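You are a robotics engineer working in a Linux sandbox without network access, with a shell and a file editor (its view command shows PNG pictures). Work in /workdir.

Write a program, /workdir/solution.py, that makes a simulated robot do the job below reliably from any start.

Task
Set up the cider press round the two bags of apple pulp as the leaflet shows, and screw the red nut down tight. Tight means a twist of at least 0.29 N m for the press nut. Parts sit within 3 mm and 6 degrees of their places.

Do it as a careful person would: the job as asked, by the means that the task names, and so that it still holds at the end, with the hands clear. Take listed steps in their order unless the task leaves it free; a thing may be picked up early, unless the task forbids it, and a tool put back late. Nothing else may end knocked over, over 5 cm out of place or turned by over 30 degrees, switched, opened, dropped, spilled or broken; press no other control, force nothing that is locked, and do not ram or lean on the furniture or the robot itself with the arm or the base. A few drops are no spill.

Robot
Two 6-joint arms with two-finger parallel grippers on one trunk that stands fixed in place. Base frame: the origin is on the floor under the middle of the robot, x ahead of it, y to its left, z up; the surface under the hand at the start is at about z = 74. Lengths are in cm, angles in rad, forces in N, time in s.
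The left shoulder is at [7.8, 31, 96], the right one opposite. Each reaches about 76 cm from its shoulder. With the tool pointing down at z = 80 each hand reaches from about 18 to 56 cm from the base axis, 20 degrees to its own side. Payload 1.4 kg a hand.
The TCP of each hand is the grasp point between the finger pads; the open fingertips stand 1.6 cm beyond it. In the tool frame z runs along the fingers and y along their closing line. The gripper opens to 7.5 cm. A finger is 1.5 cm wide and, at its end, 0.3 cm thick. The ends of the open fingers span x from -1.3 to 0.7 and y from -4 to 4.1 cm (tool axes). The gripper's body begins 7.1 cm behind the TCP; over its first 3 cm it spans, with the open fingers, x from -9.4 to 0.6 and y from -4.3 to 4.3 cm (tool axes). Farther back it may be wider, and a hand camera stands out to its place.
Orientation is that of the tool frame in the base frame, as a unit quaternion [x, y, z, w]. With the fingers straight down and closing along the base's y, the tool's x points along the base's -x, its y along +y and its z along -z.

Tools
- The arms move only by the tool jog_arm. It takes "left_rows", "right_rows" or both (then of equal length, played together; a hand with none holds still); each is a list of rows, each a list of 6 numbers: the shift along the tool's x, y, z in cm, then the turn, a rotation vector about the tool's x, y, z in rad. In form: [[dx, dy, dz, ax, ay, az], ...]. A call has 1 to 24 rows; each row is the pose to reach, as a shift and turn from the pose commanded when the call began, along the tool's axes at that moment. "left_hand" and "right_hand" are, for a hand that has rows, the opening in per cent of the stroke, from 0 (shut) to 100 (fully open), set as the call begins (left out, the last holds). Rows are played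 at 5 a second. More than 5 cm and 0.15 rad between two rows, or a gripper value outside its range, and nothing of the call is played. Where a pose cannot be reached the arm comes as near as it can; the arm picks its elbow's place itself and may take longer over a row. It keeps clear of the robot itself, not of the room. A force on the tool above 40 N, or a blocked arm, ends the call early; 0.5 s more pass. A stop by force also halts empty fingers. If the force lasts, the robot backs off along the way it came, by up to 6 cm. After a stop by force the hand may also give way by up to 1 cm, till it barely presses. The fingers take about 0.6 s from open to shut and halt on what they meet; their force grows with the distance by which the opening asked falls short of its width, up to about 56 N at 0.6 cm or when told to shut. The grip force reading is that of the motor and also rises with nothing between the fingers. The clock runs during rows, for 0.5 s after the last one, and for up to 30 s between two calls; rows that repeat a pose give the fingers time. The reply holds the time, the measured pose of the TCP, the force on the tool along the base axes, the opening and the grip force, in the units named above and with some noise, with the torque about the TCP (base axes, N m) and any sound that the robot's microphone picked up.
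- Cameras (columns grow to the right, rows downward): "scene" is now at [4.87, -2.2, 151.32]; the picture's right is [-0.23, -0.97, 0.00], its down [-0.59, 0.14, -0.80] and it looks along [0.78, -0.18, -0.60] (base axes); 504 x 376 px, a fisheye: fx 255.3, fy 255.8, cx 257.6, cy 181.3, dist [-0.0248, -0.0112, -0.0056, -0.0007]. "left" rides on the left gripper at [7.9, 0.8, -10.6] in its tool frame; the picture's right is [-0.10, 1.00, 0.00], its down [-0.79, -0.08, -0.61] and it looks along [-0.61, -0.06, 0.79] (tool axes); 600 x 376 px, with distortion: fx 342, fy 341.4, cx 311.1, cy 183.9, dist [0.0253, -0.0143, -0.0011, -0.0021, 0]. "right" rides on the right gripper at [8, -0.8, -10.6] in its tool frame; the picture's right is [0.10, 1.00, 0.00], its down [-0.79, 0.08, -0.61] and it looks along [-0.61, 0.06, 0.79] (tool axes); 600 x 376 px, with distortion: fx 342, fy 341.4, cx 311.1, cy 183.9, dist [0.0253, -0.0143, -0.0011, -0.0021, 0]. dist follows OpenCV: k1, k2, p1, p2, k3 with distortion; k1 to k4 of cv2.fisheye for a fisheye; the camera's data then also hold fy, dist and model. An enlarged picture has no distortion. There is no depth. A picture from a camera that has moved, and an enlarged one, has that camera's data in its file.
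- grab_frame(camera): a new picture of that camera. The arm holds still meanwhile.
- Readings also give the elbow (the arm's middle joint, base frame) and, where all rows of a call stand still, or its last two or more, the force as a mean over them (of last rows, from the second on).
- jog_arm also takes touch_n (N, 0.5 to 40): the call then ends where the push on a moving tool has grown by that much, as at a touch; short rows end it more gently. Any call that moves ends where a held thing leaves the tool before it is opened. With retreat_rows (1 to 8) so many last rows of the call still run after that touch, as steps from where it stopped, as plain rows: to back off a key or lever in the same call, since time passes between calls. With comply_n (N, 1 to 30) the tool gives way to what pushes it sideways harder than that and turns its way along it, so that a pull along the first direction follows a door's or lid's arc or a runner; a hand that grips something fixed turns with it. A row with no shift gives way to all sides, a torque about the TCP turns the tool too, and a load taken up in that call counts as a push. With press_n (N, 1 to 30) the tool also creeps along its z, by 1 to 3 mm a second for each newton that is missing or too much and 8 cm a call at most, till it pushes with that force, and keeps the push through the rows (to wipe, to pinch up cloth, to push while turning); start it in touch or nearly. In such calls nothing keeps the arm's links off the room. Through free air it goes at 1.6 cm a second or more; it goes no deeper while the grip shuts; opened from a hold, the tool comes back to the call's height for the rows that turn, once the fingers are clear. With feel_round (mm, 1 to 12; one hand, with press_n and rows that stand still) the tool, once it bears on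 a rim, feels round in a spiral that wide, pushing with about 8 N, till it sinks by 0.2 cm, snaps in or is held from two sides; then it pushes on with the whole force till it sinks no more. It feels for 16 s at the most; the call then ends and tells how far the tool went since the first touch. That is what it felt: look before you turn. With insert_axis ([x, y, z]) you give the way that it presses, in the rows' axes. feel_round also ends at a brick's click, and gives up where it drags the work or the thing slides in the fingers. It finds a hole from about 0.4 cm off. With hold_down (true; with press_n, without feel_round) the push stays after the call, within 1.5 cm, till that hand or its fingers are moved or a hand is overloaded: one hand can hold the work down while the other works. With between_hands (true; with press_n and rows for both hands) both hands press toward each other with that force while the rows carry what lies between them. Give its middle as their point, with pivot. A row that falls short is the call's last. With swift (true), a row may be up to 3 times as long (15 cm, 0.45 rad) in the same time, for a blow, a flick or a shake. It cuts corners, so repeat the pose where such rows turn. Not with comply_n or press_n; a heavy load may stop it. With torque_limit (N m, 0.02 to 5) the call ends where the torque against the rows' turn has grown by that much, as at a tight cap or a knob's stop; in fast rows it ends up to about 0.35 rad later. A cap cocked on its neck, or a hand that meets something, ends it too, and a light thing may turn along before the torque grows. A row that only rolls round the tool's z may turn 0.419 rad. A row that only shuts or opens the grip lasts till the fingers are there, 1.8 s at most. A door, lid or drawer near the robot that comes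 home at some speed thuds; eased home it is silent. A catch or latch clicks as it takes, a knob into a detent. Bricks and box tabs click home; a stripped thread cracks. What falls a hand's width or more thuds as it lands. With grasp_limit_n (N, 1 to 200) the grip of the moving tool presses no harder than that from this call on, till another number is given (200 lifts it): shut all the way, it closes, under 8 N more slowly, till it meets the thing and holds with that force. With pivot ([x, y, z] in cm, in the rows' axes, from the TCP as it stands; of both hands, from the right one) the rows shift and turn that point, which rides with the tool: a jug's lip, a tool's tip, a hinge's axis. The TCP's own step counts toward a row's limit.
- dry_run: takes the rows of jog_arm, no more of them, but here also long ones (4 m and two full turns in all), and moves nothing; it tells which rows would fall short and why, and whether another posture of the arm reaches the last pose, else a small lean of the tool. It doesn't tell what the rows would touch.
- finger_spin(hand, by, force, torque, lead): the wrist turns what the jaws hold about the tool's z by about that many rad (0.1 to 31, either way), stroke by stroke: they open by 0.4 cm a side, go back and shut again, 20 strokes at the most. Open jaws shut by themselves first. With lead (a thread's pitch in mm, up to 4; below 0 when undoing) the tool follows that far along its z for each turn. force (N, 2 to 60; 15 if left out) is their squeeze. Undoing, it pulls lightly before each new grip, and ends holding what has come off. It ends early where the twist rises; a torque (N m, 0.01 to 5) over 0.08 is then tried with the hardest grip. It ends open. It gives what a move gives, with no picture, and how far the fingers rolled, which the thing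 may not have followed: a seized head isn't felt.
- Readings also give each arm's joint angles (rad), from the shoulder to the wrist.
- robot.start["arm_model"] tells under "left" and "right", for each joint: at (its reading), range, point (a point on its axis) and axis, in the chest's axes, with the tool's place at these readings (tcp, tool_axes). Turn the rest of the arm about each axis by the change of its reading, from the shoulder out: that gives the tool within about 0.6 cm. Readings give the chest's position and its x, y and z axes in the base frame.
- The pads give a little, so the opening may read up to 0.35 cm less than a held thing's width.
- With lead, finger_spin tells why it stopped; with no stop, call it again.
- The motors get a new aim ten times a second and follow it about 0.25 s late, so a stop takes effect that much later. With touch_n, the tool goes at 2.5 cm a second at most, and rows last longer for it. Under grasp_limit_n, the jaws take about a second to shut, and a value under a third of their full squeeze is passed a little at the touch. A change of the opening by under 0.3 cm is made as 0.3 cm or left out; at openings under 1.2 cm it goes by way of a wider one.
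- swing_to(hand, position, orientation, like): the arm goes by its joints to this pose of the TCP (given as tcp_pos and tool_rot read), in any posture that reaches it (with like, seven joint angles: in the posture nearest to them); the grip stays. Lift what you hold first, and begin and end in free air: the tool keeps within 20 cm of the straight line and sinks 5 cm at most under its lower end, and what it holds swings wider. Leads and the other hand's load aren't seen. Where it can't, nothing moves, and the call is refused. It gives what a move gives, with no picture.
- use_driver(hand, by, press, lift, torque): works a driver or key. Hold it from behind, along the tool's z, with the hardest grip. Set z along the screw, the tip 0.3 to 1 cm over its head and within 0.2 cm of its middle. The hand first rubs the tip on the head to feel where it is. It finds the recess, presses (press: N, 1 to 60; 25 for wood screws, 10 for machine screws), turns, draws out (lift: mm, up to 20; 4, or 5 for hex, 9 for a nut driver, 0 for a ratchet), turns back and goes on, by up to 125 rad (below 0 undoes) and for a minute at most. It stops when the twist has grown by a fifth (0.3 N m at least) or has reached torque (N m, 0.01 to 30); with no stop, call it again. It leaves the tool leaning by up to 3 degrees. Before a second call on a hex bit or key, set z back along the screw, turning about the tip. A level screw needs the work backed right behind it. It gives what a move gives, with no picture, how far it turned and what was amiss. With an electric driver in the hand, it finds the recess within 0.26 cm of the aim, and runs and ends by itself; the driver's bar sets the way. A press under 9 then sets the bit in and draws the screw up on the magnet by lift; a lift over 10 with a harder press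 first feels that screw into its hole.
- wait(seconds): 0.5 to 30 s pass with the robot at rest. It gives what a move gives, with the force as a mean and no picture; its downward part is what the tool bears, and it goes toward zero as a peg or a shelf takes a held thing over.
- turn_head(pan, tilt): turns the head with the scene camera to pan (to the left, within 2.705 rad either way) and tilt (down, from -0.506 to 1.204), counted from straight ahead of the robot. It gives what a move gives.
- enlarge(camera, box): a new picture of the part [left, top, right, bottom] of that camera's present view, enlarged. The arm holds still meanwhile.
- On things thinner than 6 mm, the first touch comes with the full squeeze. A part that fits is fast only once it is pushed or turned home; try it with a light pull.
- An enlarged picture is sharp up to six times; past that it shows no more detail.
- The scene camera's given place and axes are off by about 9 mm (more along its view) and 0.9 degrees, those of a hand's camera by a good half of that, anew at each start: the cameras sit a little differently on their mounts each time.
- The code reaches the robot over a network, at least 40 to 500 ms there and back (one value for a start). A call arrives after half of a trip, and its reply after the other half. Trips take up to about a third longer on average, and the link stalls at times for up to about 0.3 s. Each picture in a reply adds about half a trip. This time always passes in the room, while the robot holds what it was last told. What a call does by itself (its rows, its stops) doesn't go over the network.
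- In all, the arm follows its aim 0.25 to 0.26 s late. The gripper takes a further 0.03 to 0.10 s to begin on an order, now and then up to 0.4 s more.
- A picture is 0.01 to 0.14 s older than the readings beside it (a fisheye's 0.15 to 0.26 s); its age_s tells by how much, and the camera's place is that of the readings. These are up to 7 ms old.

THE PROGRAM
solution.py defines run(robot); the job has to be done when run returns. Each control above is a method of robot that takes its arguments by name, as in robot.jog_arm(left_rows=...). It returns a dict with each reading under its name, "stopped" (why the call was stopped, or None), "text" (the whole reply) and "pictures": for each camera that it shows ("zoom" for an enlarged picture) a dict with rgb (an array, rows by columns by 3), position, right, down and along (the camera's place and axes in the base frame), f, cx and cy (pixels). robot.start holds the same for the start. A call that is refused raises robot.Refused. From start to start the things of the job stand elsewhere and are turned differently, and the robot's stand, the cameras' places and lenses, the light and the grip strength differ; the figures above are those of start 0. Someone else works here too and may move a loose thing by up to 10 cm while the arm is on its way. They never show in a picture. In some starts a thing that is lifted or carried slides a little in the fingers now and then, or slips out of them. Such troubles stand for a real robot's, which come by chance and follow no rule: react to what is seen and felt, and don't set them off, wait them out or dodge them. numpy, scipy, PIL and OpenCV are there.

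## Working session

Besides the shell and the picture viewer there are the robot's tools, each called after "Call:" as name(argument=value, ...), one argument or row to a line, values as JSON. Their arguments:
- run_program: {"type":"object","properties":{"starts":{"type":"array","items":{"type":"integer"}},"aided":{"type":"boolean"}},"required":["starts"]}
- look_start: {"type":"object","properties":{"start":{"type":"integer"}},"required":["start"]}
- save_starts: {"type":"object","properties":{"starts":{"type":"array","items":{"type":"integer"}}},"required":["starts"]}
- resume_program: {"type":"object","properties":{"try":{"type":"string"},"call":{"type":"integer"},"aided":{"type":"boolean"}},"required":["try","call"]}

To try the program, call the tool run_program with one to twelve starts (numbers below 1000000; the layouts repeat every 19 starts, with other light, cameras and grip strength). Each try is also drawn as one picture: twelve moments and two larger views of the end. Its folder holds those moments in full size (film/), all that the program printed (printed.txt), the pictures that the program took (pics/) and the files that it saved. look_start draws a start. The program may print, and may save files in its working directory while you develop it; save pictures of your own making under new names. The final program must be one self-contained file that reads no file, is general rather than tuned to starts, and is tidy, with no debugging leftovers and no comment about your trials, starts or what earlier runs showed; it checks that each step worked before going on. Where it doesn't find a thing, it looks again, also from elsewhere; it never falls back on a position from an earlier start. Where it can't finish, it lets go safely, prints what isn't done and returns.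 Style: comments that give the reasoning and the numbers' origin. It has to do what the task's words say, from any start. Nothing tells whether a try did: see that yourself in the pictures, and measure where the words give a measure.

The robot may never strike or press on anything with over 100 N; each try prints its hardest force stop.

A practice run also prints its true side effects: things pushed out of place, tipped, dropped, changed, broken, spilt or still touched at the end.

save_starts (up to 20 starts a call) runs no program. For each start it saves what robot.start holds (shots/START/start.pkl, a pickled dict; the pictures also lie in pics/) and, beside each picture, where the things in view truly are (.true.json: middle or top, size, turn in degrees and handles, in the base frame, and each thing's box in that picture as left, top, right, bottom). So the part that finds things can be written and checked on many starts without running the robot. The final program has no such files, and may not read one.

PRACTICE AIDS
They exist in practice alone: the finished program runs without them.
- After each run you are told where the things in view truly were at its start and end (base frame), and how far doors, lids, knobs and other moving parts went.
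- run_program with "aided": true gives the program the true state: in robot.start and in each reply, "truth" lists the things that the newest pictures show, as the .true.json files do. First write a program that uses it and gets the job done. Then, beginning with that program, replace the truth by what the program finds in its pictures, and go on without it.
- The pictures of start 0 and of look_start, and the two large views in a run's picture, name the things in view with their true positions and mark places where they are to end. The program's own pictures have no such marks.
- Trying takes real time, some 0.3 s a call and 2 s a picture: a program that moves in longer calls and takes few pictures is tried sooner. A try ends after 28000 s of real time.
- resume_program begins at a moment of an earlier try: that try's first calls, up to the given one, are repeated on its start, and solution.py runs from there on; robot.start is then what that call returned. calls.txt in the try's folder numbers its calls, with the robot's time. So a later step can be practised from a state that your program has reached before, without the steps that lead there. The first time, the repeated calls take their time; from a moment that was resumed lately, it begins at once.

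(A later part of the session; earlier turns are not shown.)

```bash
cd /workdir; cat src/d_survey.py
```

```text
# --------------------------------------------------------------------------
# Finding the things on the table
# --------------------------------------------------------------------------

def fisheye_box(picture, low, high):
    """The box in a fisheye picture whose enlargement shows these tangents of the viewing angles."""
    ab = np.dstack(np.meshgrid(*np.linspace(low, high, 5).T))
    r = np.maximum(np.linalg.norm(ab, axis=-1, keepdims=True), 1e-9)
    bent = np.arctan(r) * np.polyval(np.r_[picture["dist"][::-1], 1], np.arctan(r) ** 2)
    uv = ab * bent / r * [picture["f"], picture["fy"]] + [picture["cx"], picture["cy"]]
    box = [uv[:, 0, 0].max(), uv[0, :, 1].max(), uv[:, -1, 0].min(), uv[-1, :, 1].min()]
    return np.clip(np.rint(box), 0, picture["rgb"].shape[1::-1] * 2).astype(int).tolist()


def stitch(tiles, low, high, f=1120.0):
    """One picture from several enlargements; they share their axes, so each is only scaled and shifted."""
    size = tuple(np.rint(f * np.subtract(high, low)).astype(int))
    centre = -f * np.array(low)
    total = np.zeros(size[::-1] + (4,), np.float32)
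    for tile in tiles:
        scale = f / tile["f"]
        M = np.c_[scale * np.eye(2), centre - scale * np.array([tile["cx"], tile["cy"]])]
        # Weights that fade towards each tile's border leave no seams.
        fade = np.outer(*(np.minimum(np.arange(n) + 1, n - np.arange(n)) for n in tile["rgb"].shape[:2]))
        weight = cv2.warpAffine(fade.astype(np.float32), M, size)[..., None] + 1e-6
        rgb = cv2.warpAffine(tile["rgb"], M, size, flags=cv2.INTER_CUBIC, borderMode=cv2.BORDER_REPLICATE)
        total += weight * np.dstack([rgb, np.ones_like(weight)])
    rgb = np.rint(total[..., :3] / total[..., 3:]).astype(np.uint8)
    return dict(tiles[0], rgb=rgb, f=f, fy=f, cx=centre[0], cy=centre[1])


SURE = 0.65     # a quality that chance fits to clutter or to the leaflet's drawings don't reach
WORK_AREA = np.array([[16.0, -62.0], [86.0, 62.0]])     # as much of the table as the arms can reach


def scan(view, kind, rest, period, area, level, most):
    """Slides a part's outline over the table in every turn; returns the poses that fit best."""
    step, cells = 0.32, 44                      # patches of 14 cm: the part looks alike all over one
    patches = np.ceil((area[1] - area[0]) / (step * cells)).astype(int)
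    offsets = (np.indices((cells, cells)).reshape(2, -1).T - (cells - 1) / 2) * step
    camera, colour = view.camera.world, view.colours[kind.colour]
    moved = (offsets @ camera[:2, :3]).astype(np.float32)
    # Turns lie so close that no point of the outline is more than about 0.3 cm off.
    width = np.linalg.norm(apply(rest, kind.points)[:, :2], axis=1).max()
    yaws = np.arange(0, rad(period), max(0.6 / width, rad(7.2)))
    best, best_yaw = np.zeros((2,) + tuple(patches * cells))
    node = Node(np.eye(4), kind=kind)
    for i, j in np.ndindex(*patches):
        middle = area[0] + (np.array([i, j]) * cells + (cells - 1) / 2) * step
        tops = view.project(np.c_[middle + offsets, np.full(len(offsets), level + rest[2, 3])])
        likely = np.flatnonzero(view.inside(tops) & (colour[view.pixel(tops)] | kind.hollow))
        if not len(likely):
            continue
        scores = np.zeros((len(yaws), cells * cells))
        for yaw, score in zip(yaws, scores):
            node.T = flat(*middle, level, yaw) @ rest
            outline = Outline(view, node, [node], clip=False)
            order = np.random.default_rng(0).permutation(len(outline.index))[:80]
            points = apply(inv(camera), outline.points[order]).astype(np.float32)
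            slack = np.float32(0.22 * view.f[0] / max(points[:, 2].mean(), 5))
            alive, excused = likely, crowded(outline, slack)[order]
            for first, last in ((0, 7), (7, 20), (20, 80)):     # most places are given up early
                normals = outline.normals[order[first:last]].astype(np.float32)
                p = points[first:last] + moved[alive, None]
                uv = view.in_picture(p)
                near = 1 / (1 + (view.edge_distance(uv, normals) / slack) ** 2)
                if first:
                    near *= plain(view, uv, normals, slack, colour, excused[first:last])
                score[alive] += near.sum(1)
                alive = alive[score[alive] > 0.27 * last]
            score /= len(order)
        patch = np.s_[i * cells:(i + 1) * cells, j * cells:(j + 1) * cells]
        best[patch] = scores.max(0).reshape(cells, cells)
        best_yaw[patch] = yaws[scores.argmax(0)].reshape(cells, cells)
    peaks = np.argwhere((best == cv2.dilate(best, np.ones((5, 5)))) & (best > 0.25))
    peaks = peaks[np.argsort(-best[tuple(peaks.T)])][:most]
    return [flat(*(area[0] + peak * step), level, best_yaw[tuple(peak)]) @ rest for peak in peaks]


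def crowded(outline, slack):
    """Which samples have another edge of their own part close inside them."""
    inner = outline.uv - 2.2 * slack * outline.normals
    offsets = outline.uv[None] - inner[:, None]
    beside = np.abs(dot(offsets, outline.normals[:, None])) < 1.5 * slack
    alike = np.abs(outline.normals @ outline.normals.T) > 0.9
    return (beside & alike & (np.linalg.norm(offsets, axis=-1) < 3 * slack)).any(1)


def plain(view, uv, normals, slack, colour, excused):
    """Just inside a true outline lies the part's colour, and no second edge; in clutter, edges are everywhere."""
    inner = uv - 2.2 * slack * normals
    clear = np.clip(view.edge_distance(inner, normals) / (1.5 * slack), 0.85 * excused, 1)
    return (0.3 + 0.7 * colour[view.pixel(inner)]) * (0.2 + 0.8 * clear)


def quality(outline, claimed=None):
    """How well a part explains the picture, from 0 to 1; edges claimed by other parts don't count."""
    view, normals = outline.view, outline.normals
    colour = view.colours[outline.body.kind.colour]
    weights = outline.found() * plain(view, outline.uv, normals, 2.2, colour, crowded(outline, 2.2))
    if claimed is not None:
        weights *= claimed.ravel()[view.pixel(outline.uv)] == 0
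    # Shares are taken in the best and the worst direction, so that long parallel edges alone don't pass.
    # The few extra samples in the divisor count against a part of which little shows.
    worst, best = np.sort(np.linalg.eigvals(np.linalg.solve(
        normals.T @ normals + 3 * np.eye(2), normals.T @ (normals * weights[:, None]))).real)
    return 0.7 * worst + 0.3 * best


def claim(outline, claimed):
    for uv, normal in zip(*(a[outline.found()] for a in (outline.uv, outline.normals))):
        ends = np.rint(uv + np.outer([-2.5, 2.5], normal[::-1] * [1, -1])).astype(int)
        cv2.line(claimed, ends[0], ends[1], 1, 3)


def overlap(a, b):
    """How deep two parts reach into each other."""
    T = inv(a.world) @ b.world
    if np.linalg.norm(T[:3, 3]) > a.shape.reach + b.shape.reach:
        return 0.0
    # Points drawn in by a fifth also tell when two outlines coincide.
    return -min(one.shape.distance(apply(X, other.kind.points * scale)).min()
                for one, other, X in ((a, b, T), (b, a, inv(T)))
                for scale in ((1,) if other.kind.hollow else (1, 0.8, 0.3)))


def settle(view, node, others, prior):
    """Fits a part to a view, with the others in the way; returns its outline."""
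    mean = node.T
    search([Outline(view, node, others + [node])], node, prior, tries=300)
    outline = Outline(view, node, others + [node])
    refine([outline], {node: prior}, {node: mean}, (2.0, 1.5, 1.0))
    return outline


def best_turn(view, node, others, prior):
    """A narrow part looks much alike over a range of turns: tries several, and keeps the closest fit."""
    fits, start = [], node.T
    for turn in rad([0, -12, 12, -25, 25, -40, 40]):
        node.T = pose(rot(turn * EZ) @ start[:3, :3], start[:3, 3])
        outline = settle(view, node, others, prior)
        if len(outline.index):
            offset, weight = outline.match(1.0)
            fits.append((((weight > 0) / (1 + (offset / 0.7) ** 2) - 0.45).sum(), node.T))
    node.T = max(fits, key=lambda fit: fit[0])[1] if fits else start
    return Outline(view, node, others + [node])


class Finder:
    """Looks in a view for the parts that aren't among the known bodies; fallen: also lying or leaning ones."""

    def __init__(self, view, known, fallen):
        self.view, self.known, self.fallen = view, list(known), fallen
        self.claimed = np.zeros(view.size[::-1], np.uint8)
        for body in known:
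            claim(Outline(view, body, known), self.claimed)
        self.trials = []
        for kind in KINDS:
            for rest, period in kind.rests[:None if fallen else 1] * (self.missing(kind) > 0):
                for T in scan(view, kind, rest, period, WORK_AREA, TRAY, 24 + 3 * self.missing(kind)):
                    node = Node(T, kind=kind)
                    node.quality = quality(settle(view, node, known, self.prior(node)), self.claimed)
                    if kind is STAVE and 0.25 < node.quality < 0.7:
                        node.quality = quality(best_turn(view, node, known, self.prior(node)), self.claimed)
                    if node.quality > 0.2 and all(overlap(node, body) < 0.3 for body in known):
                        self.trials.append(node)

    def missing(self, kind):
        return kind.count - sum(body.kind is kind for body in self.known)

    def prior(self, node):
        lean = 8 if self.fallen else 0
        return spread((0.3, 0.3, 1.0 if self.fallen else 0.0), (lean, lean, 6), node.T)

    def accept(self, least, fence=None):
        """Takes the trials that are good enough, the best first, unless they lie behind the fence."""
        view, found = self.view, []
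        trials = [node for node in self.trials
                  if fence is None or fence.shape.distance(node.T[None, :3, 3])[0] > 0]
        while trials and max(node.quality for node in trials) > least:
            best = max(trials, key=lambda node: node.quality)
            found.append(best)
            self.known.append(best)
            claim(Outline(view, best, self.known), self.claimed)
            trials = [node for node in trials if self.missing(node.kind) and overlap(node, best) < 0.3]
            for node in trials:     # those near it are judged anew, as it may hide some of them
                if gap(node.T, best.T)[0] < 12:
                    outline = Outline(view, node, self.known + [node])
                    refine([outline], {node: self.prior(node)}, windows=(1.5, 1.0))
                    node.quality = quality(outline, self.claimed)
        self.trials = trials
        for node in found:
            if node.kind is STAVE:
                best_turn(view, node, [body for body in self.known if body is not node], self.prior(node))
            # It may stand on a tray or beside one, and so lie nearer or farther along the line of sight.
            sight = node.T[:3, :3].T @ unit(node.T[:3, 3] - view.camera.world[:3, 3])
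            lean = 5 if self.fallen else 0.3
            node.doubt = np.c_[spread((0.15, 0.15, 0.05), (lean, lean, 4), node.T), 0.4 * np.r_[sight, 0, 0, 0]]
        return found


def face_pan(view, pan, others):
    """The ten slots look alike, so only the tab and the spout tell which way the pan faces."""
    start, counts = pan.T, []
    for T in ring(36):
        pan.T = start @ T
        outline = Outline(view, pan, list(others) + [pan])
        counts.append((outline.found() & (np.abs(PAN.shape.edges[outline.index, 1]) > 11.4)).sum())
    counts[0] += 3      # a draw leaves it as it was
    pan.T = start @ ring(36)[np.argmax(counts)]


def find_pan(view, pan, others, level_camera):
    """Moves the pan, with what is in it, to the largest red patch; tells whether its outline fits there."""
    red = view.colours["red"].reshape(view.size[::-1]).astype(np.uint8)
    count, labels, stats, _ = cv2.connectedComponentsWithStats(cv2.morphologyEx(red, cv2.MORPH_CLOSE, np.ones((15, 15))))
    if count < 2:
        return False
    uv = np.argwhere(labels == 1 + stats[1:, cv2.CC_STAT_AREA].argmax())[::7, ::-1]
    ground = view.on_level(uv.astype(float), TABLE + 4.5)[:, :2]
    middle = (ground.min(0) + ground.max(0)) / 2
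    poses = scan(view, PAN, np.eye(4), 36, middle + [[-7], [7]], TABLE, 1)
    if not poses:
        return False
    pan.T = poses[0]
    bodies = list(others) + [pan]
    # With the camera not yet levelled, the pan seems tilted, and nearer or farther than it is.
    sight = pan.T[:3, :3].T @ unit(pan.T[:3, 3] - view.camera.world[:3, 3])
    loose = np.c_[spread((0.3, 0.3, 0), (1, 1, 3)), 1.5 * np.r_[sight, 0, 0, 0]]
    prior = loose if level_camera else spread((0.3, 0.3, 0), (0, 0, 3))
    fits = []
    for turn in rad([0, -12, 12]):
        pan.T = poses[0] @ flat(yaw=turn)
        for scale in (1, 0.3):
            search([Outline(view, pan, bodies)], pan, scale * prior)
        outline = Outline(view, pan, bodies)
        refine([outline], {pan: prior})
        fits.append((agreement([outline])[0], pan.T))
    pan.T = max(fits, key=lambda fit: fit[0])[1]
    face_pan(view, pan, others)
    outline = Outline(view, pan, bodies)
    refine([outline], {pan: prior})
    if agreement([outline])[0] < 0.55:
        return False
    if level_camera:
        eye = view.camera.T[:3, 3]
        upright = pose(rot(np.cross(pan.T[:3, 2], EZ)))
        C = shift(*eye) @ upright @ shift(*-eye)
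        C = shift(z=TABLE - (C @ pan.T)[2, 3]) @ C
        view.camera.T, pan.T = C @ view.camera.T, C @ pan.T
    return True


def find_fence(view, pan, things):
    """The foot of what stands behind the work, the leaflet above all, as a row of posts.

    It is whatever isn't wood and hangs together with the picture's upper edge.
    """
    other = (~view.colours["wood"]).reshape(view.size[::-1]).astype(np.uint8)
    other = cv2.morphologyEx(other, cv2.MORPH_CLOSE, np.ones((5, 5)))
    other[int(view.project(pan.T[None, :3, 3])[0, 1]):] = 0      # what is nearer than the pan doesn't count
    for thing in [pan] + things:    # the parts and the tray round them are no part of it
        for uv in view.project(apply(thing.world, thing.kind.points[::5])):
            cv2.circle(other, np.rint(uv).astype(int), 45, 0, -1)
    labels = cv2.connectedComponents(cv2.morphologyEx(other, cv2.MORPH_OPEN, np.ones((13, 13))))[1]
    uv = np.argwhere(np.isin(labels, labels[0]) & (labels > 0))[::3, ::-1]
    feet, fence = view.on_level(uv.astype(float), TABLE), Shape()
    for y in np.arange(-75, 30, 3.0):
        x = feet[np.abs(feet[:, 1] - y) < 1.5, 0].min(initial=95)
        fence.box((x, y - 1.5, TABLE), (x + 40, y + 1.5, TABLE + 8), edges=None)
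        fence.box((x + 1.5, y - 1.5, TABLE), (x + 40, y + 1.5, TABLE + 27), edges=None)    # it leans back
    return Node(np.eye(4), shape=fence.finish(200))


def table_edge(view, pan, farthest):
    """The x of the table's front edge: the first line nearer than `farthest` that crosses the lane between the trays."""
    xs, ys = np.arange(farthest, farthest - 9, -0.1), pan.T[1, 3] + np.arange(-10, 10, 0.2)
    uv = view.project(np.stack(np.broadcast_arrays(xs[:, None], ys, TABLE), -1))
    lines = (view.edge_distance(uv, np.array([0.0, 1.0])) < 2.5).mean(1) > 0.7
    return xs[lines.argmax()] if lines.any() else farthest - 2


class Ground:
    """Where the table or a tray is bare, within an area that is known to be table."""

    CELL = 0.5

    def __init__(self, view, bodies, area):
        self.low = area[0]
        self.cells = np.dstack(np.meshgrid(*(np.arange(a, b, self.CELL) for a, b in area.T), indexing="ij"))
        wood = cv2.medianBlur(view.colours["table"].reshape(view.size[::-1]).astype(np.uint8), 7).ravel() > 0
        # A tray's floor is plain; its rim and its holders show edges.
        smooth = cv2.dilate(view.ridge.astype(np.uint8), np.ones((7, 7))).ravel() == 0
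        self.bare = {}
        for level, mask in ((TRAY, smooth & ~view.colours["wood"]), (TABLE, wood)):
            points = self.points(level)
            uv = view.project(points)
            seen = view.inside(uv) & (view.first_hit(points - view.camera.world[:3, 3], bodies)[1] < 0)
            self.bare[level] = seen & mask[view.pixel(uv)]

    def points(self, level):
        return np.dstack([self.cells, np.full(self.cells.shape[:2], level)]).reshape(-1, 3)

    def spots(self, thing):
        """The poses in which a thing would stand on bare ground with 0.6 cm to spare."""
        rest, period = thing.kind.rests[0]
        foot = apply(rest, thing.kind.points)[:, :2]
        foot = np.r_[foot[ConvexHull(foot).vertices], foot[::5] * 0.6, foot[::9]]
        xy = self.cells[::2, ::2].reshape(-1, 2)
        # The ground that it covers now is bare too once it is lifted, unless it stands in a holder.
        own = thing.shape.distance(apply(inv(thing.world), self.points(TRAY + 1))) < 0.9
        own &= thing.parent is None and not thing.kind.sunk
        found = []
        for level, bare in self.bare.items():
            bare = (bare | (own & (level == TRAY))).reshape(self.cells.shape[:2])
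            room = cv2.distanceTransform(np.pad(bare, 1).astype(np.uint8), cv2.DIST_L2, 5) * self.CELL
            for yaw in rad(np.arange(0, period, 15)):
                index = np.rint((xy[:, None] + foot @ rot(yaw * EZ)[:2, :2].T - self.low) / self.CELL).astype(int) + 1
                index = index.clip(0, np.array(room.shape) - 1)
                fits = xy[room[index[..., 0], index[..., 1]].min(1) > 0.6 + self.CELL / 2]
                found.append(pose(rot(yaw * EZ), np.c_[fits, np.full(len(fits), level)]) @ rest)
        return np.concatenate(found)
```

```bash
cd /workdir; cat src/e_arm.py
```

```text
# --------------------------------------------------------------------------
# The arms. Link lengths and joint ranges are those of robot.start["arm_model"];
# the gripper's form is fitted to pictures of it.
# --------------------------------------------------------------------------

LINKS = np.array([26.4, 25.22, 7.4])        # upper arm, forearm, wrist
ELBOW_BEND = 0.2403                         # the elbow's reading with the arm straight
WRIST_POINT = np.array([-4.4, 0, -16.62])   # where the last two axes meet, in the tool's frame
DOWN = np.diag([-1.0, 1.0, -1.0])
# The elbow stays bent: in a straighter arm the force reckoned from the motors runs wild.
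RANGES = np.array([[-2.58, 3.02], [-1.536, 2.059], [0.58, 3.054], [-1.536, 1.536], [0.035, 3.107], [-2.059, 2.059]])
STROKE = 7.5

# A finger's sections from the tip back: z, the far and the near x, the inner face's y at both, the outer y
FINGER = np.array([[1.59, -0.44, 0.61, 0.0, 0.0, 0.267], [0.4, -1.54, 0.61, 0.0, 0.0, 0.479],
                   [-1.1, -2.91, 0.61, 0.084, 0.03, 0.745], [-2.6, -4.25, 0.61, 0.174, 0.047, 1.35],
                   [-4.1, -6.45, 0.61, 0.44, 0.13, 2.01], [-5.3, -9.3, 0.78, 0.2, 0.22, 2.29]])


def finger_shape(side):
    s = Shape(0.15)
    z, far, near, inner_far, inner_near, outer = FINGER.T
    rings = np.transpose([[far, side * inner_far, z], [near, side * inner_near, z],
                          [near, side * outer, z], [far, side * outer, z]], (2, 0, 1))
    for a, b in zip(rings, rings[1:]):
        s.hull([a, b])
        back, flank = unit(np.cross(EY, b[0] - a[0])), unit(np.cross(EX, b[2] - a[2]))
        s.line(a[0], b[0], -side * EY, back * np.sign(back[2]))
        s.line(a[1], b[1], -side * EY, EX, crease=False)
        s.line(a[2], b[2], flank * np.sign(side * flank[1]), EX, crease=False)
    s.line(*rings[0, :2], -side * EY, EZ)
    s.line(*rings[0, 1:3], EX, EZ)
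    return s.hull(list(itertools.product((-9.4, 0.7), (0.2 * side, 2.4 * side), (-5.3, -7.1)))).finish(13)


def finger_balls():
    """Balls (x, y, z, radius) that fill a finger."""
    balls = []
    for z in np.r_[1.45:-2.7:-0.55, -3.2:-6.5:-1.0]:
        _, far, near, inner, _, outer = (np.interp(-z, -FINGER[:, 0], column) for column in FINGER.T)
        r = (outer - inner) / 2
        xs = np.linspace(far + 0.6 * r, near - 0.8 * r, int((near - far) / max(0.55, 1.3 * r)) + 2)
        balls += [(x, inner + r, z, r + 0.05 * (1.45 - z)) for x in xs]     # more margin away from the tip
    return np.array(balls)


FINGER_SHAPES = {side: finger_shape(side) for side in (1, -1)}
PALM_SHAPE = Shape().box((-9.4, -4.3, -8.7), (0.7, 4.3, -6.2), edges=None).finish(14)
# What else of the hand may hide things from the scene camera: the motor, the camera's stalk, and the camera
WRIST_SHAPE = Shape().box((-8.5, -3.6, -21), (-0.5, 3.6, -8.7), edges=None).box((-1, -2, -13), (7, 2, -11.4), edges=None) \
    .box((6.2, -2.8, -14.7), (11.6, 2.8, -9.3), edges=None).finish(24)
FINGER_BALLS = finger_balls()
CAMERA_BALL = (8.9, 0, -12.0, 2.9)
# Palm, motor, camera stalk and camera, each with about 0.5 cm of margin
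BODY_BALLS = np.array([(x, y, -7.5, 1.9) for x in np.linspace(-8.4, -0.4, 6) for y in np.linspace(-3.2, 3.2, 5)]
                      + [(-4.4, 0, z, 3.5) for z in (-10.5, -13)] + [(-8.4, y, -9.7, 1.9) for y in (-2.5, 0, 2.5)]
                      + [(x, y, -12.2, 1.1) for x in np.arange(-0.5, 7, 1.2) for y in (-1, 1)] + [CAMERA_BALL])


def gripper_balls(width):
    finger = FINGER_BALLS + [0, width / 2, 0, 0]
    return np.vstack([finger, finger * [1, -1, 1, 1], BODY_BALLS])


def shoulder(side):
    return np.array([6.0, 30.0 * side, 96.0])


def arm_points(side, q):
    """The elbow, the forearm's end and the wrist point."""
    slopes = np.cumsum(q[..., 1:4] + [0, -ELBOW_BEND, ELBOW_BEND], axis=-1)[..., None]
    points = 2 * EX + np.cumsum(LINKS[:, None] * (np.sin(slopes) * EX + np.cos(slopes) * EZ), axis=-2)
    return apply(pose(rot(-side * q[..., :1] * EZ), shoulder(side)), points)


def forward(side, q):
    """The tool's pose for joint angles (the six real ones of the seven that are read)."""
    R = rot(-side * q[..., :1] * EZ) @ rot((q[..., 1:4].sum(-1, keepdims=True) - np.pi) * EY) \
        @ rot(side * (q[..., 4:5] - np.pi / 2) * EX) @ DOWN @ rot(-side * q[..., 5:] * EZ)
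    return pose(R, arm_points(side, q)[..., 2, :] - R @ WRIST_POINT)


def inverse(side, T):
    """Joint angles for a tool pose; out of reach, the elbow comes out straight, and so out of range."""
    wrist = T[..., :3, 3] + T[..., :3, :3] @ WRIST_POINT - shoulder(side)
    azimuth = np.arctan2(wrist[..., 1], wrist[..., 0])
    R = rot(-azimuth[..., None] * EZ) @ T[..., :3, :3]
    slope = np.arctan2(R[..., 0, 2], R[..., 2, 2]) % (2 * np.pi)
    ahead = np.sin(slope)[..., None] * R[..., 2, :] - np.cos(slope)[..., None] * R[..., 0, :]
    r = np.hypot(wrist[..., 0], wrist[..., 1]) - 2 - LINKS[2] * np.sin(slope)
    z = wrist[..., 2] - LINKS[2] * np.cos(slope)
    upper, fore = LINKS[:2]
    bend = np.arccos(((r * r + z * z - upper ** 2 - fore ** 2) / (2 * upper * fore)).clip(-1, 1))
    lift = np.arctan2(r, z) - np.arctan2(fore * np.sin(bend), upper + fore * np.cos(bend))
    return np.stack([-side * azimuth, lift, bend + ELBOW_BEND, slope - lift - bend - ELBOW_BEND,
                     np.pi / 2 + side * np.arcsin(R[..., 1, 2].clip(-1, 1)),
                     -side * np.arctan2(ahead[..., 1], -ahead[..., 0])], -1)


def slack(side, q):
    """How far (rad) the nearest joint is from the end of its range, or the hand from the robot's keep-clear zone.

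    That zone is fitted to the answers of dry_run, to about 1 cm; 15 cm count as 1 rad.
    """
    balls = np.array([(-0.4, 3.1, 0.3, 2.3), (-0.4, -3.1, 0.3, 2.3), (-3.7, 0, -6.7, 7.7), (8.6, 0.9 * side, -12.1, 2.3)])
    x, y, z = np.moveaxis(apply(forward(side, q), balls[:, :3]), -1, 0)
    plate = np.linalg.norm(np.maximum([x - 15.8, np.abs(y) - 41.8, z - 85.2], 0), axis=0)
    column = np.linalg.norm([x - 6.6, np.abs(y) - 30.4, np.maximum(z - 97.3, 0)], axis=0) - 4.8
    free = (np.minimum(plate, column) - balls[:, 3]).min(-1)
    return np.minimum(np.minimum(q - RANGES[:, 0], RANGES[:, 1] - q).min(-1), (free - 0.7) / 15)


def tool_pose(p, yaw=0.0, pitch=0.0, roll=0.0):
    """The fingers down, then rolled sideways, pitched forward and turned left (degrees)."""
    return shift(*p) @ turned(0, 0, yaw) @ turned(0, -pitch, 0) @ turned(roll, 0, 0) @ pose(DOWN)


class Trouble(Exception):
    """A step didn't go as it should."""


class Errors:
    """How the true tool differs from the one that is read; a Kalman filter learns it from pictures.

    The state: an offset for each joint, its sag for each cm of lever, the arm's pose
    in the scene camera's world, and a small rest that holds only near where it was seen.
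    """

    SIGMAS = np.r_[0.02, 0.025, 0.03, 0.05, 0.05, 0.05, 0, 4e-4, 6e-4, 2e-3, 2e-3, 2e-3,
                   0.9, 0.9, 0.6, 0.006, 0.006, 0.016, 0.12, 0.12, 0.12, 0.004, 0.004, 0.004]
    MIDDLE = shift(40, 0, TABLE)

    def __init__(self, side):
        self.side, self.state, self.covariance = side, np.zeros(24), np.diag(self.SIGMAS ** 2)

    def offsets(self, q, state):
        nudged = q[..., None, :] + 1e-3 * np.r_[np.zeros((1, 6)), np.eye(6)]
        heights = forward(self.side, nudged)[..., 2, :] @ [-3, 0, -9, 1]    # of the gripper's middle
        return state[..., :6] + state[..., 6:12] * (heights[..., 1:] - heights[..., :1]) / 1e-3

    def base(self, state):
        return self.MIDDLE @ from_row(state[..., 12:18]) @ inv(self.MIDDLE)

    def true_pose(self, q, state=None):
        state = self.state if state is None else state
        return self.base(state) @ forward(self.side, q + self.offsets(q, state)) @ from_row(state[..., 18:])

    def joints_for(self, T):
        """The readings at which the tool truly is at T."""
        q = inverse(self.side, inv(self.base(self.state)) @ T @ inv(from_row(self.state[18:])))
        return q - self.offsets(q, self.state)

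    def fade(self, distance, angle):
        keep = np.r_[np.ones(18), np.full(6, np.exp(-distance / 20 - angle / 0.8))]
        self.state = self.state * keep
        self.covariance = self.covariance * np.outer(keep, keep) + np.diag((1 - keep ** 2) * self.SIGMAS ** 2)

    def prior(self, q):
        """The covariance of the tool's pose, and how that pose follows the state."""
        J = to_row(inv(self.true_pose(q)) @ self.true_pose(q, self.state + 1e-5 * np.eye(24))).T / 1e-5
        return J @ self.covariance @ J.T + np.diag(np.r_[np.full(3, 0.03), np.full(3, 0.0015)] ** 2), J

    def learn(self, q, T, covariance):
        """Takes in a fit of the tool's pose that was made under this filter's prior."""
        before, J = self.prior(q)
        gain = self.covariance @ J.T @ np.linalg.inv(before)
        self.covariance = self.covariance - gain @ (before - covariance) @ gain.T
        expected, start = self.true_pose(q), self.state
        wanted = J @ gain @ to_row(inv(expected) @ T)
        self.state = start + gain @ to_row(inv(expected) @ T)
        # A large first step isn't quite linear; the rest of it is made up.
        self.state += gain @ (wanted - to_row(inv(expected) @ self.true_pose(q)))


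class Arm:
    """One arm: where its hand truly is, and moves to true poses."""

    def __init__(self, robot, name):
        self.robot, self.name, self.side = robot, name, 1 if name == "left" else -1
        self.errors, self.hand, self.held = Errors(self.side), Node(np.eye(4)), None
        self.fingers = [Node(np.eye(4), self.hand, FINGER_SHAPES[side]) for side in (1, -1)]
        self.parts = self.fingers + [Node(np.eye(4), self.hand, PALM_SHAPE)]
        self.read = None
        self.take_in(robot.start)
        self.mount = inv(self.read) @ camera_pose(robot.start["pictures"][name])    # as it is said to be
        self.camera = Node(self.mount, self.hand)
        self.aim = self.read            # the pose last commanded, from which rows count
        self.adrift = True              # whether that pose is only guessed, as at the start and after a stop
        self.trim = np.zeros(6)         # what the command is ahead by, against friction and load
        self.rest = self.errors.joints_for(tool_pose((22, 47 * self.side, 100), yaw=45 * self.side))

    def take_in(self, reply):
        def reading(key):
            return np.array(reply[f"{self.name}_{key}"], float)

        read = pose(Rotation.from_quat(reading("tool_rot")).as_matrix(), reading("tcp_pos"))
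        if self.read is not None:
            self.errors.fade(*gap(self.read, read))
        self.read, self.q, self.reply = read, inverse(self.side, read), reply
        self.width, self.force, self.moment = float(reading("gripper_width")), reading("force"), reading("moment")
        self.hand.T = self.errors.true_pose(self.q)
        for finger, side in zip(self.fingers, (1, -1)):
            finger.T = shift(y=side * self.width / 2)

    def bulk(self):
        """The wrist and the links as bodies, roughly."""
        joints = np.vstack([shoulder(self.side), apply(self.errors.base(self.errors.state), arm_points(self.side, self.q))])
        bodies = [Node(self.hand.T, shape=WRIST_SHAPE)]
        for a, b in zip(joints, joints[1:]):
            z, length = unit(b - a), np.linalg.norm(b - a)
            x = unit(np.cross(z, [0.1, 1, 0]))
            bodies.append(Node(pose(np.c_[x, np.cross(z, x), z], a),
                               shape=Shape().cylinder(4.5, -3, length + 3, rims=()).finish(length + 6)))
        return bodies

    def leeway(self, T):
        return slack(self.side, self.errors.joints_for(T))

    def command(self, q):
        T = forward(self.side, q)
        return pose(rot(self.trim[3:]) @ T[..., :3, :3], T[..., :3, 3] + self.trim[:3])

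    def jog(self, poses, opening=None, **options):
        """Plays commanded poses as rows. A stop is Trouble, unless the options ask for stops."""
        if opening is not None:
            options[f"{self.name}_hand"] = float(np.clip(100 * opening / STROKE, 0, 100))
        rows = to_row(inv(self.aim) @ np.array(poses))
        self.take_in(self.robot.jog_arm(**{f"{self.name}_rows": rows.tolist()}, **options))
        stopped = self.reply["stopped"]
        if "out of reach" in self.reply["text"]:
            self.aim, self.adrift = self.read, True
            raise Trouble(f"the {self.name} arm fell short")
        self.aim, self.adrift = (self.read, True) if stopped else (poses[-1], self.adrift)
        if stopped and not {"touch_n", "torque_limit", "press_n"} & set(options):
            raise Trouble(f"the {self.name} arm was stopped: {stopped}")

    def follow(self, path, speed=3.0, opening=None, **options):
        """Goes through joint angles at up to `speed` cm a row, easing in and out so that the arm doesn't swing."""
        corners = np.vstack([inverse(self.side, self.untrimmed_aim()), path])
        along = np.linspace(0, len(corners) - 1, 24 * len(corners))
        dense = np.column_stack([np.interp(along, np.arange(len(corners)), joint) for joint in corners.T])
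        T = forward(self.side, dense)
        distance, angle = gap(T[:-1], T[1:])
        effort = np.r_[0, np.cumsum(np.maximum(distance / speed, angle / min(0.11, 0.06 * speed)) + 1e-9)]
        marks = np.linspace(0, effort[-1], int(effort[-1] / 17) + 2)
        for first, last in zip(marks, marks[1:]):
            count = int(last - first + min(5, 1.5 + 1.5 * np.sqrt((last - first) * speed)))
            pace = np.minimum(np.minimum(np.arange(count) + 0.5, count - np.arange(count) - 0.5), 4)
            at = first + (last - first) * np.cumsum(pace) / pace.sum()
            rows = self.command(np.column_stack([np.interp(at, effort, joint) for joint in dense.T]))
            self.jog(rows, opening, **options)
            opening = None
            if self.reply["stopped"]:
                break

    def swing_home(self):
        """Of all moves, only this one names its pose outright; so it makes the commanded pose known again."""
        home = forward(self.side, self.rest)
        self.take_in(self.robot.swing_to(hand=self.name, position=home[:3, 3].tolist(),
                                         orientation=Rotation.from_matrix(home[:3, :3]).as_quat().tolist(),
                                         like=self.reply[f"{self.name}_joint angles"]))
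        self.aim, self.adrift, self.trim = home, False, np.zeros(6)

    def untrimmed_aim(self):
        return pose(rot(-self.trim[3:]) @ self.aim[:3, :3], self.aim[:3, 3] - self.trim[:3])

    def move(self, T, speed=0.8):
        """A straight move to a true pose."""
        distance, angle = gap(self.hand.T, T)
        count = int(distance / 1.5 + angle / 0.1) + 1
        path = self.errors.joints_for(between(self.hand.T, T, (np.arange(count) + 1) / count))
        if slack(self.side, path).min() < -0.02:
            raise Trouble(f"the {self.name} arm can't reach there")
        self.follow(path, speed)

    def miss(self, T, point):
        """What the hand lacks to T: the shift of a point of it and the turn, along the world's axes."""
        return np.r_[(T - self.hand.T)[:3] @ np.r_[point, 1], rot_vector(T[:3, :3] @ self.hand.T[:3, :3].T)]

    def settle(self, T, within=0.1, point=PAD, tries=5):
        """Trims the command until a point of the hand is where it would be at T; heights count half."""
        for _ in range(tries):
            miss = self.miss(T, point)
            askew = np.linalg.norm(miss[3:]) > 0.017
            if np.linalg.norm(miss[:3] * [1, 1, 0.5]) < within and not askew:
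                break
            self.trim += self.miss(T, np.zeros(3)) if askew else np.r_[miss[:3], 0, 0, 0]
            self.trim = self.trim.clip(-np.repeat([2.0, 0.08], 3), np.repeat([2.0, 0.08], 3))
            self.follow([self.errors.joints_for(T)], 0.4)

    def grip(self, opening, force=200):
        self.jog([self.aim], opening, grasp_limit_n=force)
```

```bash
cd /workdir; cat src/f_plan.py src/g_bench.py
```

```text
# --------------------------------------------------------------------------
# Planning: which hand takes a part how, and by which way it goes
# --------------------------------------------------------------------------

FAR = 3.0       # clearances beyond this are all as good
GAPE = 1.5      # by how much the fingers open wider than what they are to take
LET_GO = 0.7    # and than what they let go of
# The plate on which the arms stand juts out over the table.
BASE_PLATE = Node(np.eye(4), shape=Shape().box((-20, -40, 70), (15, 40, 85), edges=None).finish(120))


def clearance(arm, T, width, bodies, load=None):
    """For each tool pose, the least gap between the bodies and the arm with its load."""
    balls = gripper_balls(width)
    if load:
        points = apply(load.T, load.kind.points)
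        balls = np.vstack([balls, np.c_[points, np.zeros(len(points))]])
    elbow, forearm, wrist = np.moveaxis(arm_points(arm.side, inverse(arm.side, T)), 1, 0)
    links = np.stack([wrist] + [forearm + k * (elbow - forearm) for k in (0, 0.15, 0.3, 0.5)], 1)
    points = np.concatenate([apply(T, balls[:, :3]), links], 1).reshape(-1, 3)
    radii = np.tile(np.r_[balls[:, 3], np.full(5, 4.5)], len(T))
    # Only the fingertips may come close to the table, as trays have rims and holders.
    gaps = points[:, 2] - radii - TABLE - np.where(radii > 0.45, 1.6, 0)
    for body in bodies:
        corners = apply(body.world, body.shape.corners)
        for group, radius in ((radii <= 1, 1), (radii > 1, 4.5)):
            near = in_box(points, corners.min(0) - FAR - radius, corners.max(0) + FAR + radius)
            near = near[group[near]]
            found = body.shape.distance(apply(inv(body.world), points[near]), FAR + radius)
            gaps[near] = np.minimum(gaps[near], found - radii[near])
    # The camera on its stalk can also meet the arm's own forearm.
    camera = T[:, :3] @ np.r_[CAMERA_BALL[:3], 1]
    own = np.linalg.norm(links[:, 1:] - camera[:, None], axis=-1).min(1) - 7.5
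    return np.minimum(np.minimum(gaps.reshape(len(T), -1).min(1), 3 * own), FAR)


def backed_off(T, distance):
    """The tool drawn back, half along its fingers and half upward."""
    return pose(T[..., :3, :3], T[..., :3, 3] + distance * unit(EZ - T[..., :3, 2]))


def raised(T, height):
    return shift(z=height) @ T


def stand_off(kind):
    """How far back the fingertips are well clear of a part that they are to take."""
    return 5.5 if kind in (BAG, STAVE) else 4.5


class Grips:
    """Ways in which one arm may hold a part: the tool's poses on it, the widths, and what each costs so far."""

    def __init__(self, arm, T, widths, costs):
        good = np.flatnonzero(np.isfinite(costs))
        good = good[np.argsort(costs[good])]
        self.arm, self.T, self.widths, self.costs = arm, T[good], widths[good], costs[good]

    def plus(self, costs):
        return Grips(self.arm, self.T, self.widths, self.costs + costs)

    def few(self, count=14):
        """The cheapest of each attitude."""
        first = np.sort(np.unique(np.rint(self.T[:, :3, 1:3].reshape(-1, 6) * 8) + 0.0, axis=0, return_index=True)[1])
        first = first[:count]
        return Grips(self.arm, self.T[first], self.widths[first], self.costs[first])

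    @property
    def cost(self):
        return self.costs.min(initial=np.inf)


def all_grips(arm, kind):
    return Grips(arm, kind.grips, kind.widths, kind.costs)


def present_grip(arm):
    return Grips(arm, inv(arm.held.T)[None], np.array([arm.width]), np.zeros(1))


def strain(arm, ways):
    """The cost of ways (lists of tool poses) for the joints: they like room, and a tool that hangs down."""
    room = arm.leeway(ways).min(1)
    lean = np.degrees(np.arccos(-ways[:, 0, 2, 2].clip(-1, 1)))
    # A grip never comes out quite as planned, so the limits are eased once the part is in the hand.
    cost = 6 * np.maximum(0.3 - room, 0) + 200 * np.maximum(0.05 - room, 0) + (lean / 45) ** 2
    return np.where(room > (0.0 if arm.held else 0.02), cost, np.inf)


def rate(arm, ways, widths, bodies, graze=0.0):
    """The cost of each way with the gaps that it leaves; infinite where it can't be gone."""
    cost = strain(arm, ways) if len(ways) else np.zeros(0)
    for width in np.unique(widths):
        chosen = np.flatnonzero(np.isfinite(cost) & (widths == width))
        if len(chosen):
            free = clearance(arm, ways[chosen].reshape(-1, 4, 4), width, bodies).reshape(len(chosen), -1).min(1)
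            cost[chosen] += np.where(free + graze > (-0.3 if arm.held else -0.1),
                                     3 * np.maximum(0.8 - free, 0) + 30 * np.maximum(0.1 - graze - free, 0), np.inf)
    return cost


def pick_costs(grips, thing, bodies):
    """The cost of taking a thing where it lies, by each of the grips."""
    T = thing.world @ grips.T
    cost, down = np.full(len(T), np.inf), T[:, 2, 2] < -0.25
    if down.any():
        ways = [backed_off(T[down], k * stand_off(thing.kind)) for k in (0, 0.25, 0.6, 1)] + [raised(T[down], 3)]
        cost[down] = rate(grips.arm, np.stack(ways, 1), np.minimum(grips.widths[down] + GAPE, STROKE), bodies)
    return cost


def way_to(place, T):
    """The tool's poses on the way into a place and out again; T is its pose in the place's frame."""
    way_in = [place.world @ shift(*offset) @ T for offset in place.way_in]
    seated = place.world @ shift(z=place.drop) @ T
    halves = [(a + b) / 2 for a, b in zip(way_in, way_in[1:] + [seated])]
    return np.stack([seated] + way_in + halves + [backed_off(seated, k * stand_off(place.kind)) for k in (0.4, 1)], -3)


def put_costs(grips, place, bodies):
    """The cost of setting a part into a place, for each of the turns that will do and each grip."""
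    T = place.turns[:, None] @ grips.T
    down = (place.world @ T)[..., 2, 2] < -0.25
    costs = np.full(down.shape, np.inf)
    if down.any():
        # A round part has the same few poses over and over; each is rated once.
        widths = np.broadcast_to(grips.widths, down.shape)[down]
        _, first, same = np.unique(np.c_[T[down].reshape(-1, 16), widths].round(3) + 0.0, axis=0,
                                   return_index=True, return_inverse=True)
        costs[down] = rate(grips.arm, way_to(place, T[down][first]), widths[first] + LET_GO, bodies,
                           place.graze)[same.ravel()]
    return costs


def resting_place(bench, thing, holds, onward=None):
    """A bare spot to which one of the holds can bring a thing, and from which an onward grip can take it.

    Returns the cost, that hold and the place. Spots are first ranked by the joints' strain alone, which is quick.
    """
    kind, bodies = thing.kind, bench.obstacles(thing)
    spots = bench.ground().spots(thing)
    spots = spots[np.random.default_rng(0).permutation(len(spots))[:900]]
    holds, onward = [grips.few() for grips in holds], [grips.few() for grips in onward or []]
    turns = kind.alike[::1 + len(kind.alike) // 7]

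    def rough(options):
        best = np.full(len(spots), np.inf)
        for grips in options:
            T = (turns[:, None] @ grips.T).reshape(-1, 4, 4)
            for grip, cost in zip(T, np.tile(grips.costs, len(turns))):
                if len(spots) and (spots[0] @ grip)[2, 2] < -0.25:
                    ways = np.stack([spots @ grip, raised(spots @ grip, 4)], 1)
                    best = np.minimum(best, cost + strain(grips.arm, ways))
        return best

    # A spot hard by other things would leave no room for the hand.
    points = apply(spots, kind.points[::4])
    room = np.min([body.shape.distance(apply(inv(body.world), points.reshape(-1, 3)), 6.0) for body in bodies],
                  axis=0).reshape(points.shape[:2]).min(1)
    estimates = rough(holds) + (rough(onward) if onward else 0) + np.where(room > 1, 0.4 * (6 - room), np.inf)
    best = np.inf, None, None
    for count, k in enumerate(np.argsort(estimates)[:120]):
        if not np.isfinite(estimates[k]) or (count > 15 and best[0] < estimates[k] + 3):
            break
        place = Place(kind, spots[k], ((0, 0, 2.6), (0, 0, 0.9)))
        hold = min((grips.plus(put_costs(grips, place, bodies).min(0)) for grips in holds), key=lambda g: g.cost)
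        cost = hold.cost + 0.4 * (6 - room[k])
        if onward and cost < best[0]:
            cost += min(grips.plus(pick_costs(grips, Node(spots[k] @ turn, kind=kind), bodies)).cost
                        for grips in onward for turn in turns)
        if cost < best[0]:
            best = cost, hold, place
    return best


def plan(bench, place, things):
    """How to get one of the things into a place, or nearer to that: the thing, its grips, and where it goes."""
    bodies = bench.obstacles()
    held = [arm for arm in bench.arms if arm.held]
    onward = [grips.plus(put_costs(grips, place, bench.obstacles(*things[:len(things) == 1])).min(0))
              for grips in (all_grips(arm, place.kind) for arm in bench.arms)]
    if held:
        holds = {held[0].held: [present_grip(held[0])]}
        direct = [(held[0].held, grips.plus(put_costs(grips, place, bodies).min(0))) for grips in holds[held[0].held]]
    else:
        direct = [(thing, grips.plus(pick_costs(grips, thing, bodies) + thing.stigma))
                  for thing in things for grips in onward]
    thing, grips = min(direct, key=lambda option: option[1].cost)
    best = grips.cost, thing, grips, place
    if best[0] > (np.inf if held else 10) or not np.isfinite(best[0]):
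        # One hand can't do it in one go, or only barely: the part is set down on the way and taken anew.
        if not held:
            holds = {thing: [grips.plus(pick_costs(grips, thing, bodies) + thing.stigma)
                             for grips in (all_grips(arm, place.kind) for arm in bench.arms)] for thing in things}
        for thing in sorted(holds, key=lambda thing: min(grips.cost for grips in holds[thing]))[:2]:
            cost, grips, spot = resting_place(bench, thing, holds[thing], onward)
            if cost + 1 < best[0]:
                best = cost + 1, thing, grips, spot
    if not np.isfinite(best[0]):
        raise Trouble(f"no hand can bring a {place.kind.name} to its place")
    return best[1:]


def way_up(arm, q, width, bodies):
    """Joint angles that lead straight up from these until the hand and its load are in the clear."""
    heights = np.arange(0, 12.1, 1.0)
    T = np.array([raised(arm.errors.true_pose(q), height) for height in heights])
    path, room = arm.errors.joints_for(T), clearance(arm, T, width, bodies, arm.held)
    barred = (room < min(room[0] - 0.1, 0.4)) | (arm.leeway(T) < min(slack(arm.side, q) - 0.01, 0.05))
    merit = np.where(np.cumsum(barred) > 0, -np.inf, np.minimum(room, 2.2) - 0.07 * heights)
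    return np.r_[[q], path[1:merit.argmax() + 1]]


def find_path(arm, start, goal, width, bodies):
    """Joint angles that lead from start to goal: a tree grows from each, over random poses, until they meet."""
    rng = np.random.default_rng(0)
    end_poses = arm.errors.true_pose(np.array([start, goal]))
    end_room = clearance(arm, end_poses, width, bodies, arm.held)
    least_slack = min(slack(arm.side, np.array([start, goal])).min() - 0.01, 0.05)

    def free(q):
        # Fast moves stray by a centimetre, hence the margin; less will do near the slow ends.
        T = arm.errors.true_pose(q)
        distance, angle = gap(T[:, None], end_poses)
        needed = (end_room - 0.15 + 0.15 * (distance + 8 * angle)).min(1).clip(max=margin)
        return (clearance(arm, T, width, bodies, arm.held) > needed) & (slack(arm.side, q) > least_slack)

    def length(a, b):
        return np.linalg.norm((a - b) * [40, 40, 30, 18, 18, 10], axis=-1)     # each joint's usual lever

    def passable(a, b):
        count = int(length(a, b) / 1.3) + 2
        q = a + np.outer(np.arange(1, count) / count, b - a)
        return free(q[(count - 2) % 6 // 2::6]).all() and free(q).all()

    def shortened(route):
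        if len(route) < 3:
            return route
        last = next(k for k in range(len(route) - 1, 0, -1) if k == 1 or passable(route[0], route[k]))
        return route[:1] + shortened(route[last:])

    for margin, count in ((1.8, 80), (1.2, 250), (0.6, 500)):
        if passable(start, goal):
            return np.array([goal])
        T = arm.errors.true_pose(start + np.outer(rng.uniform(-0.3, 1.3, count).clip(0, 1), goal - start))
        wander = rng.normal(size=(count, 6)) * [6, 6, 3, 0.2, 0.2, 0.3] * np.linspace(0.1, 2 / margin, count)[:, None]
        T = pose(rot(wander[:, 3:]) @ T[:, :3, :3], T[:, :3, 3] + wander[:, :3] + np.outer(rng.uniform(0, 13, count), EZ))
        upward = np.array([raised(end, height) for height in (3, 6, 9, 12) for end in end_poses])
        nodes = arm.errors.joints_for(np.r_[upward, T])
        nodes = nodes[slack(arm.side, nodes) > 0.05]
        trees = [[start]], [[goal]]     # each holds the routes from its root
        for node in nodes[free(nodes)] if len(nodes) else []:
            joined = []
            for tree in trees:
                nearest = sorted(tree, key=lambda route: length(route[-1], node))[:2]
                route = next((route for route in nearest if passable(route[-1], node)), None)
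                if route:
                    tree.append(route + [node])
                    joined.append(route)
            if len(joined) == 2:
                return np.array(shortened(joined[0] + [node] + joined[1][::-1])[1:])
    raise Trouble(f"no free way for the {arm.name} arm")


# --------------------------------------------------------------------------
# What is where: kept up to date from the scene camera and the hands' cameras
# --------------------------------------------------------------------------

class Bench:
    """The robot and the things before it. The world is the scene camera's, levelled on the pan."""

    def __init__(self, robot):
        self.robot = robot
        self.arms = [Arm(robot, "left"), Arm(robot, "right")]
        self.eye = self.view = self.fence = self.area = None
        self.pan = Node(np.eye(4), kind=PAN)
        self.things, self.phantoms = [], []
        self.changed = True     # whether anything was moved since the last panorama

    def obstacles(self, *ignored):
        known = [BASE_PLATE] + ([self.fence, self.pan] + self.things if self.fence else [])
        return [body for body in known if body not in ignored + tuple(arm.held for arm in self.arms)]

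    def travel(self, arm, q, opening=None):
        """Takes an arm to joint angles by a free way, after the other has made room."""
        for other in self.arms:
            if other is not arm and q is not arm.rest:
                self.park(other)
        width = arm.width if opening is None else max(arm.width, opening)
        bodies = self.obstacles()
        up, down = (way_up(arm, end, width, bodies) for end in (arm.q, q))
        across = find_path(arm, up[-1], down[-1], width, bodies)
        if len(up) > 1:
            arm.follow(up[1:], 1.5)
        arm.trim = arm.trim * (arm.held is not None) * np.r_[EZ, 0, 0, 0]
        for corner in across:
            arm.follow([corner], opening=opening)
        if len(down) > 1:
            arm.settle(arm.errors.true_pose(down[-1]), 0.3)
            arm.follow(down[-2::-1], 1.2)

    def park(self, arm):
        if np.abs(arm.q - arm.rest).max() > 0.1:
            self.travel(arm, arm.rest)
        if arm.adrift:
            arm.swing_home()

    def zoom(self, centre, half):
        """An enlargement of the scene camera's view, about these tangents of the viewing angles."""
        box = fisheye_box(self.robot.start["pictures"]["scene"], centre - half, centre + half)
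        return self.robot.enlarge(camera="scene", box=box)["pictures"]["zoom"]

    def panorama(self):
        """The whole table in eight enlargements, with both arms out of the way."""
        for arm in self.arms:
            self.park(arm)
        if self.eye is None:
            self.robot.turn_head(pan=0.0, tilt=1.0)
        tiles = [self.zoom(np.array(centre), 0.225) for centre in itertools.product((-0.6, -0.2, 0.2, 0.6), (-0.2, 0.22))]
        picture = stitch(tiles, (-0.81, -0.41), (0.81, 0.43))
        self.eye = self.eye or Node(camera_pose(picture))
        self.view, self.changed = View(picture, self.eye), False
        return self.view

    def ground(self):
        view = self.panorama() if self.changed else self.view
        return Ground(view, self.obstacles(), self.area)

    def survey(self):
        """Checks every known thing against a new panorama, and looks for those that are missing."""
        view = self.panorama()
        self.relocate_pan(view)
        for thing in self.loose():
            others = [body for body in [self.pan] + self.things if body is not thing]
            probe = Node(thing.world, kind=thing.kind)
            share, count = agreement([settle(view, probe, others, spread((0.15, 0.15, 0), (0, 0, 2), probe.T))])
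            if thing.quality < SURE or (count > 25 and share < 0.5):
                self.things.remove(thing)
        finder = Finder(view, [self.pan] + self.things, False)
        self.things += finder.accept(SURE)
        self.fence = find_fence(view, self.pan, self.things)
        finder.trials = [node for node in finder.trials if all(gap(node.T, T)[0] > 2 for T in self.phantoms)]
        self.things += finder.accept(0.46, self.fence)
        self.things += Finder(view, [self.pan] + self.things, True).accept(0.5, self.fence)
        if self.area is None:
            # The table reaches at least as far as the parts on it do, and the trays a little farther.
            points = np.vstack([apply(thing.world, thing.kind.points)[:, :2] for thing in [self.pan] + self.things])
            self.area = np.array([points.min(0) - 2, points.max(0) + 2])
            self.area[0, 0] = table_edge(view, self.pan, points[:, 0].min()) + 1

    def loose(self, kind=None):
        """The things that are neither in the press nor in a hand."""
        return [thing for thing in self.things if thing.parent is None and kind in (None, thing.kind)]

    def relocate_pan(self, view):
        start, first = self.pan.T, self.pan.doubt is None
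        if not first:
            outline = settle(view, self.pan, self.things, spread((0.3, 0.3, 0), (0, 0, 1.5)))
            if agreement([outline])[0] > 0.7:
                return face_pan(view, self.pan, self.things)
        if not find_pan(view, self.pan, self.things, level_camera=first):
            self.pan.T = start
            raise Trouble("the pan isn't to be seen")
        self.pan.doubt = spread((0.04, 0.04, 0), (0, 0, 0.15))

    def grab(self, arm, thing=None):
        """A view of the hand's camera; and one of a thing from the head, as the first hardly tells its distance."""
        views = [View(self.robot.grab_frame(camera=arm.name)["pictures"][arm.name], arm.camera)]
        if thing:
            seen = (inv(self.eye.T) @ thing.world)[:3, 3]
            views.append(View(self.zoom(seen[:2] / seen[2], 0.17), self.eye))
        return views

    def look(self, arm, views, focus=None, prior=None):
        """Fits the hand's pose, and one thing's within a prior, to the views.

        Returns the share of that thing's outline which is found, and the same for all the rest.
        """
        bodies = [self.pan] + self.things + arm.parts
        eye = arm.camera.world[:3, 3]
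        around = [body for body in [self.pan] + self.things
                  if body is not focus and np.linalg.norm(body.world[:3, 3] - eye) < 45]
        priors = {arm.hand: root(arm.errors.prior(arm.q)[0]), **{body: body.doubt for body in around}}
        if focus:
            priors[focus] = focus.doubt if prior is None else prior
        means = {node: node.T for node in priors}

        def outlines(things, views):
            return [Outline(view, thing, bodies + arm.bulk() * (view.camera is self.eye))
                    for view in views for thing in things]

        for scale in (1, 0.35) if np.abs(priors[arm.hand][3:]).max() > 0.015 else (1,):
            search(outlines(around, views[:1]), arm.hand, scale * priors[arm.hand], 800)
        for scale in (1, 0.3) if focus else ():
            search(outlines([focus], views), focus, scale * priors[focus], 800)
        own, others = outlines([focus] * bool(focus), views), outlines(around, views[:1])
        covariances = refine(own + others + outlines(arm.fingers + around, views[1:]), priors, means)
        # The arm's bulk is only roughly known, so what the head fails to see doesn't count against the thing.
        share = max(share * min(count / 20, 1) for share, count in (agreement(own), agreement(own[:1])))
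        rest, count = agreement(others)
        rest = rest if count > 40 else share
        self.note(arm, views, focus, share, rest, means, covariances)
        if rest > 0.55:
            arm.errors.learn(arm.q, arm.hand.T, covariances[arm.hand])
        arm.hand.T = arm.errors.true_pose(arm.q)
        for node in around + [focus] * bool(focus):
            if node is focus and share > 0.55:
                node.doubt = root(2 * covariances[node])
            elif node is not self.pan or rest <= 0.55:
                node.T = means[node]
        return share, rest

    def note(self, *args):
        pass

    def calibrate(self, arm):
        """Learns the arm's errors from views of the pan, and the camera's mount from its own fingers."""
        target = self.pan.T[:3, 3] + 4 * EZ
        heading = np.degrees(np.arctan2(*(target - shoulder(arm.side))[1::-1]))
        shots = []
        for opening, turn, pitch, roll in ((2.5, 0, 30, 0), (5.0, 25, 12, 15), (3.5, -25, 20, -15)):
            # The pan is to lie some 30 cm before the camera, in the part of the picture above the fingers.
            T = np.array([tool_pose(target, heading + turn, pitch + more, roll) @ shift(5, 0, -back)
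                          for more in (0, 12, 24) for back in (24, 21, 18)])
            good = (arm.leeway(T) > 0.12) & (clearance(arm, T, STROKE, self.obstacles()) >= FAR)
            if good.any():
                self.travel(arm, arm.errors.joints_for(T[good.argmax()]), opening)
                arm.take_in(self.robot.wait(seconds=0.7))
                picture = self.robot.grab_frame(camera=arm.name)["pictures"][arm.name]
                shots.append((picture, arm.width))
                self.fit_mount(arm, shots)
                self.look(arm, [View(picture, arm.camera)])

    def fit_mount(self, arm, shots):
        hand = Node(np.eye(4))
        camera, prior = Node(arm.camera.T, hand), spread(0.45, 0.3)
        rigs = [(View(picture, camera), [Node(shift(y=side * width / 2), hand, FINGER_SHAPES[side]) for side in (1, -1)])
                for picture, width in shots]

        def outlines():
            return [Outline(view, finger, fingers) for view, fingers in rigs for finger in fingers]

        for scale in (1.1, 0.6, 0.2) if len(shots) == 1 else (0.2,):
            search(outlines(), camera, scale * prior)
        refine(outlines(), {camera: prior}, {camera: arm.mount})
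        arm.camera.T = camera.T
```

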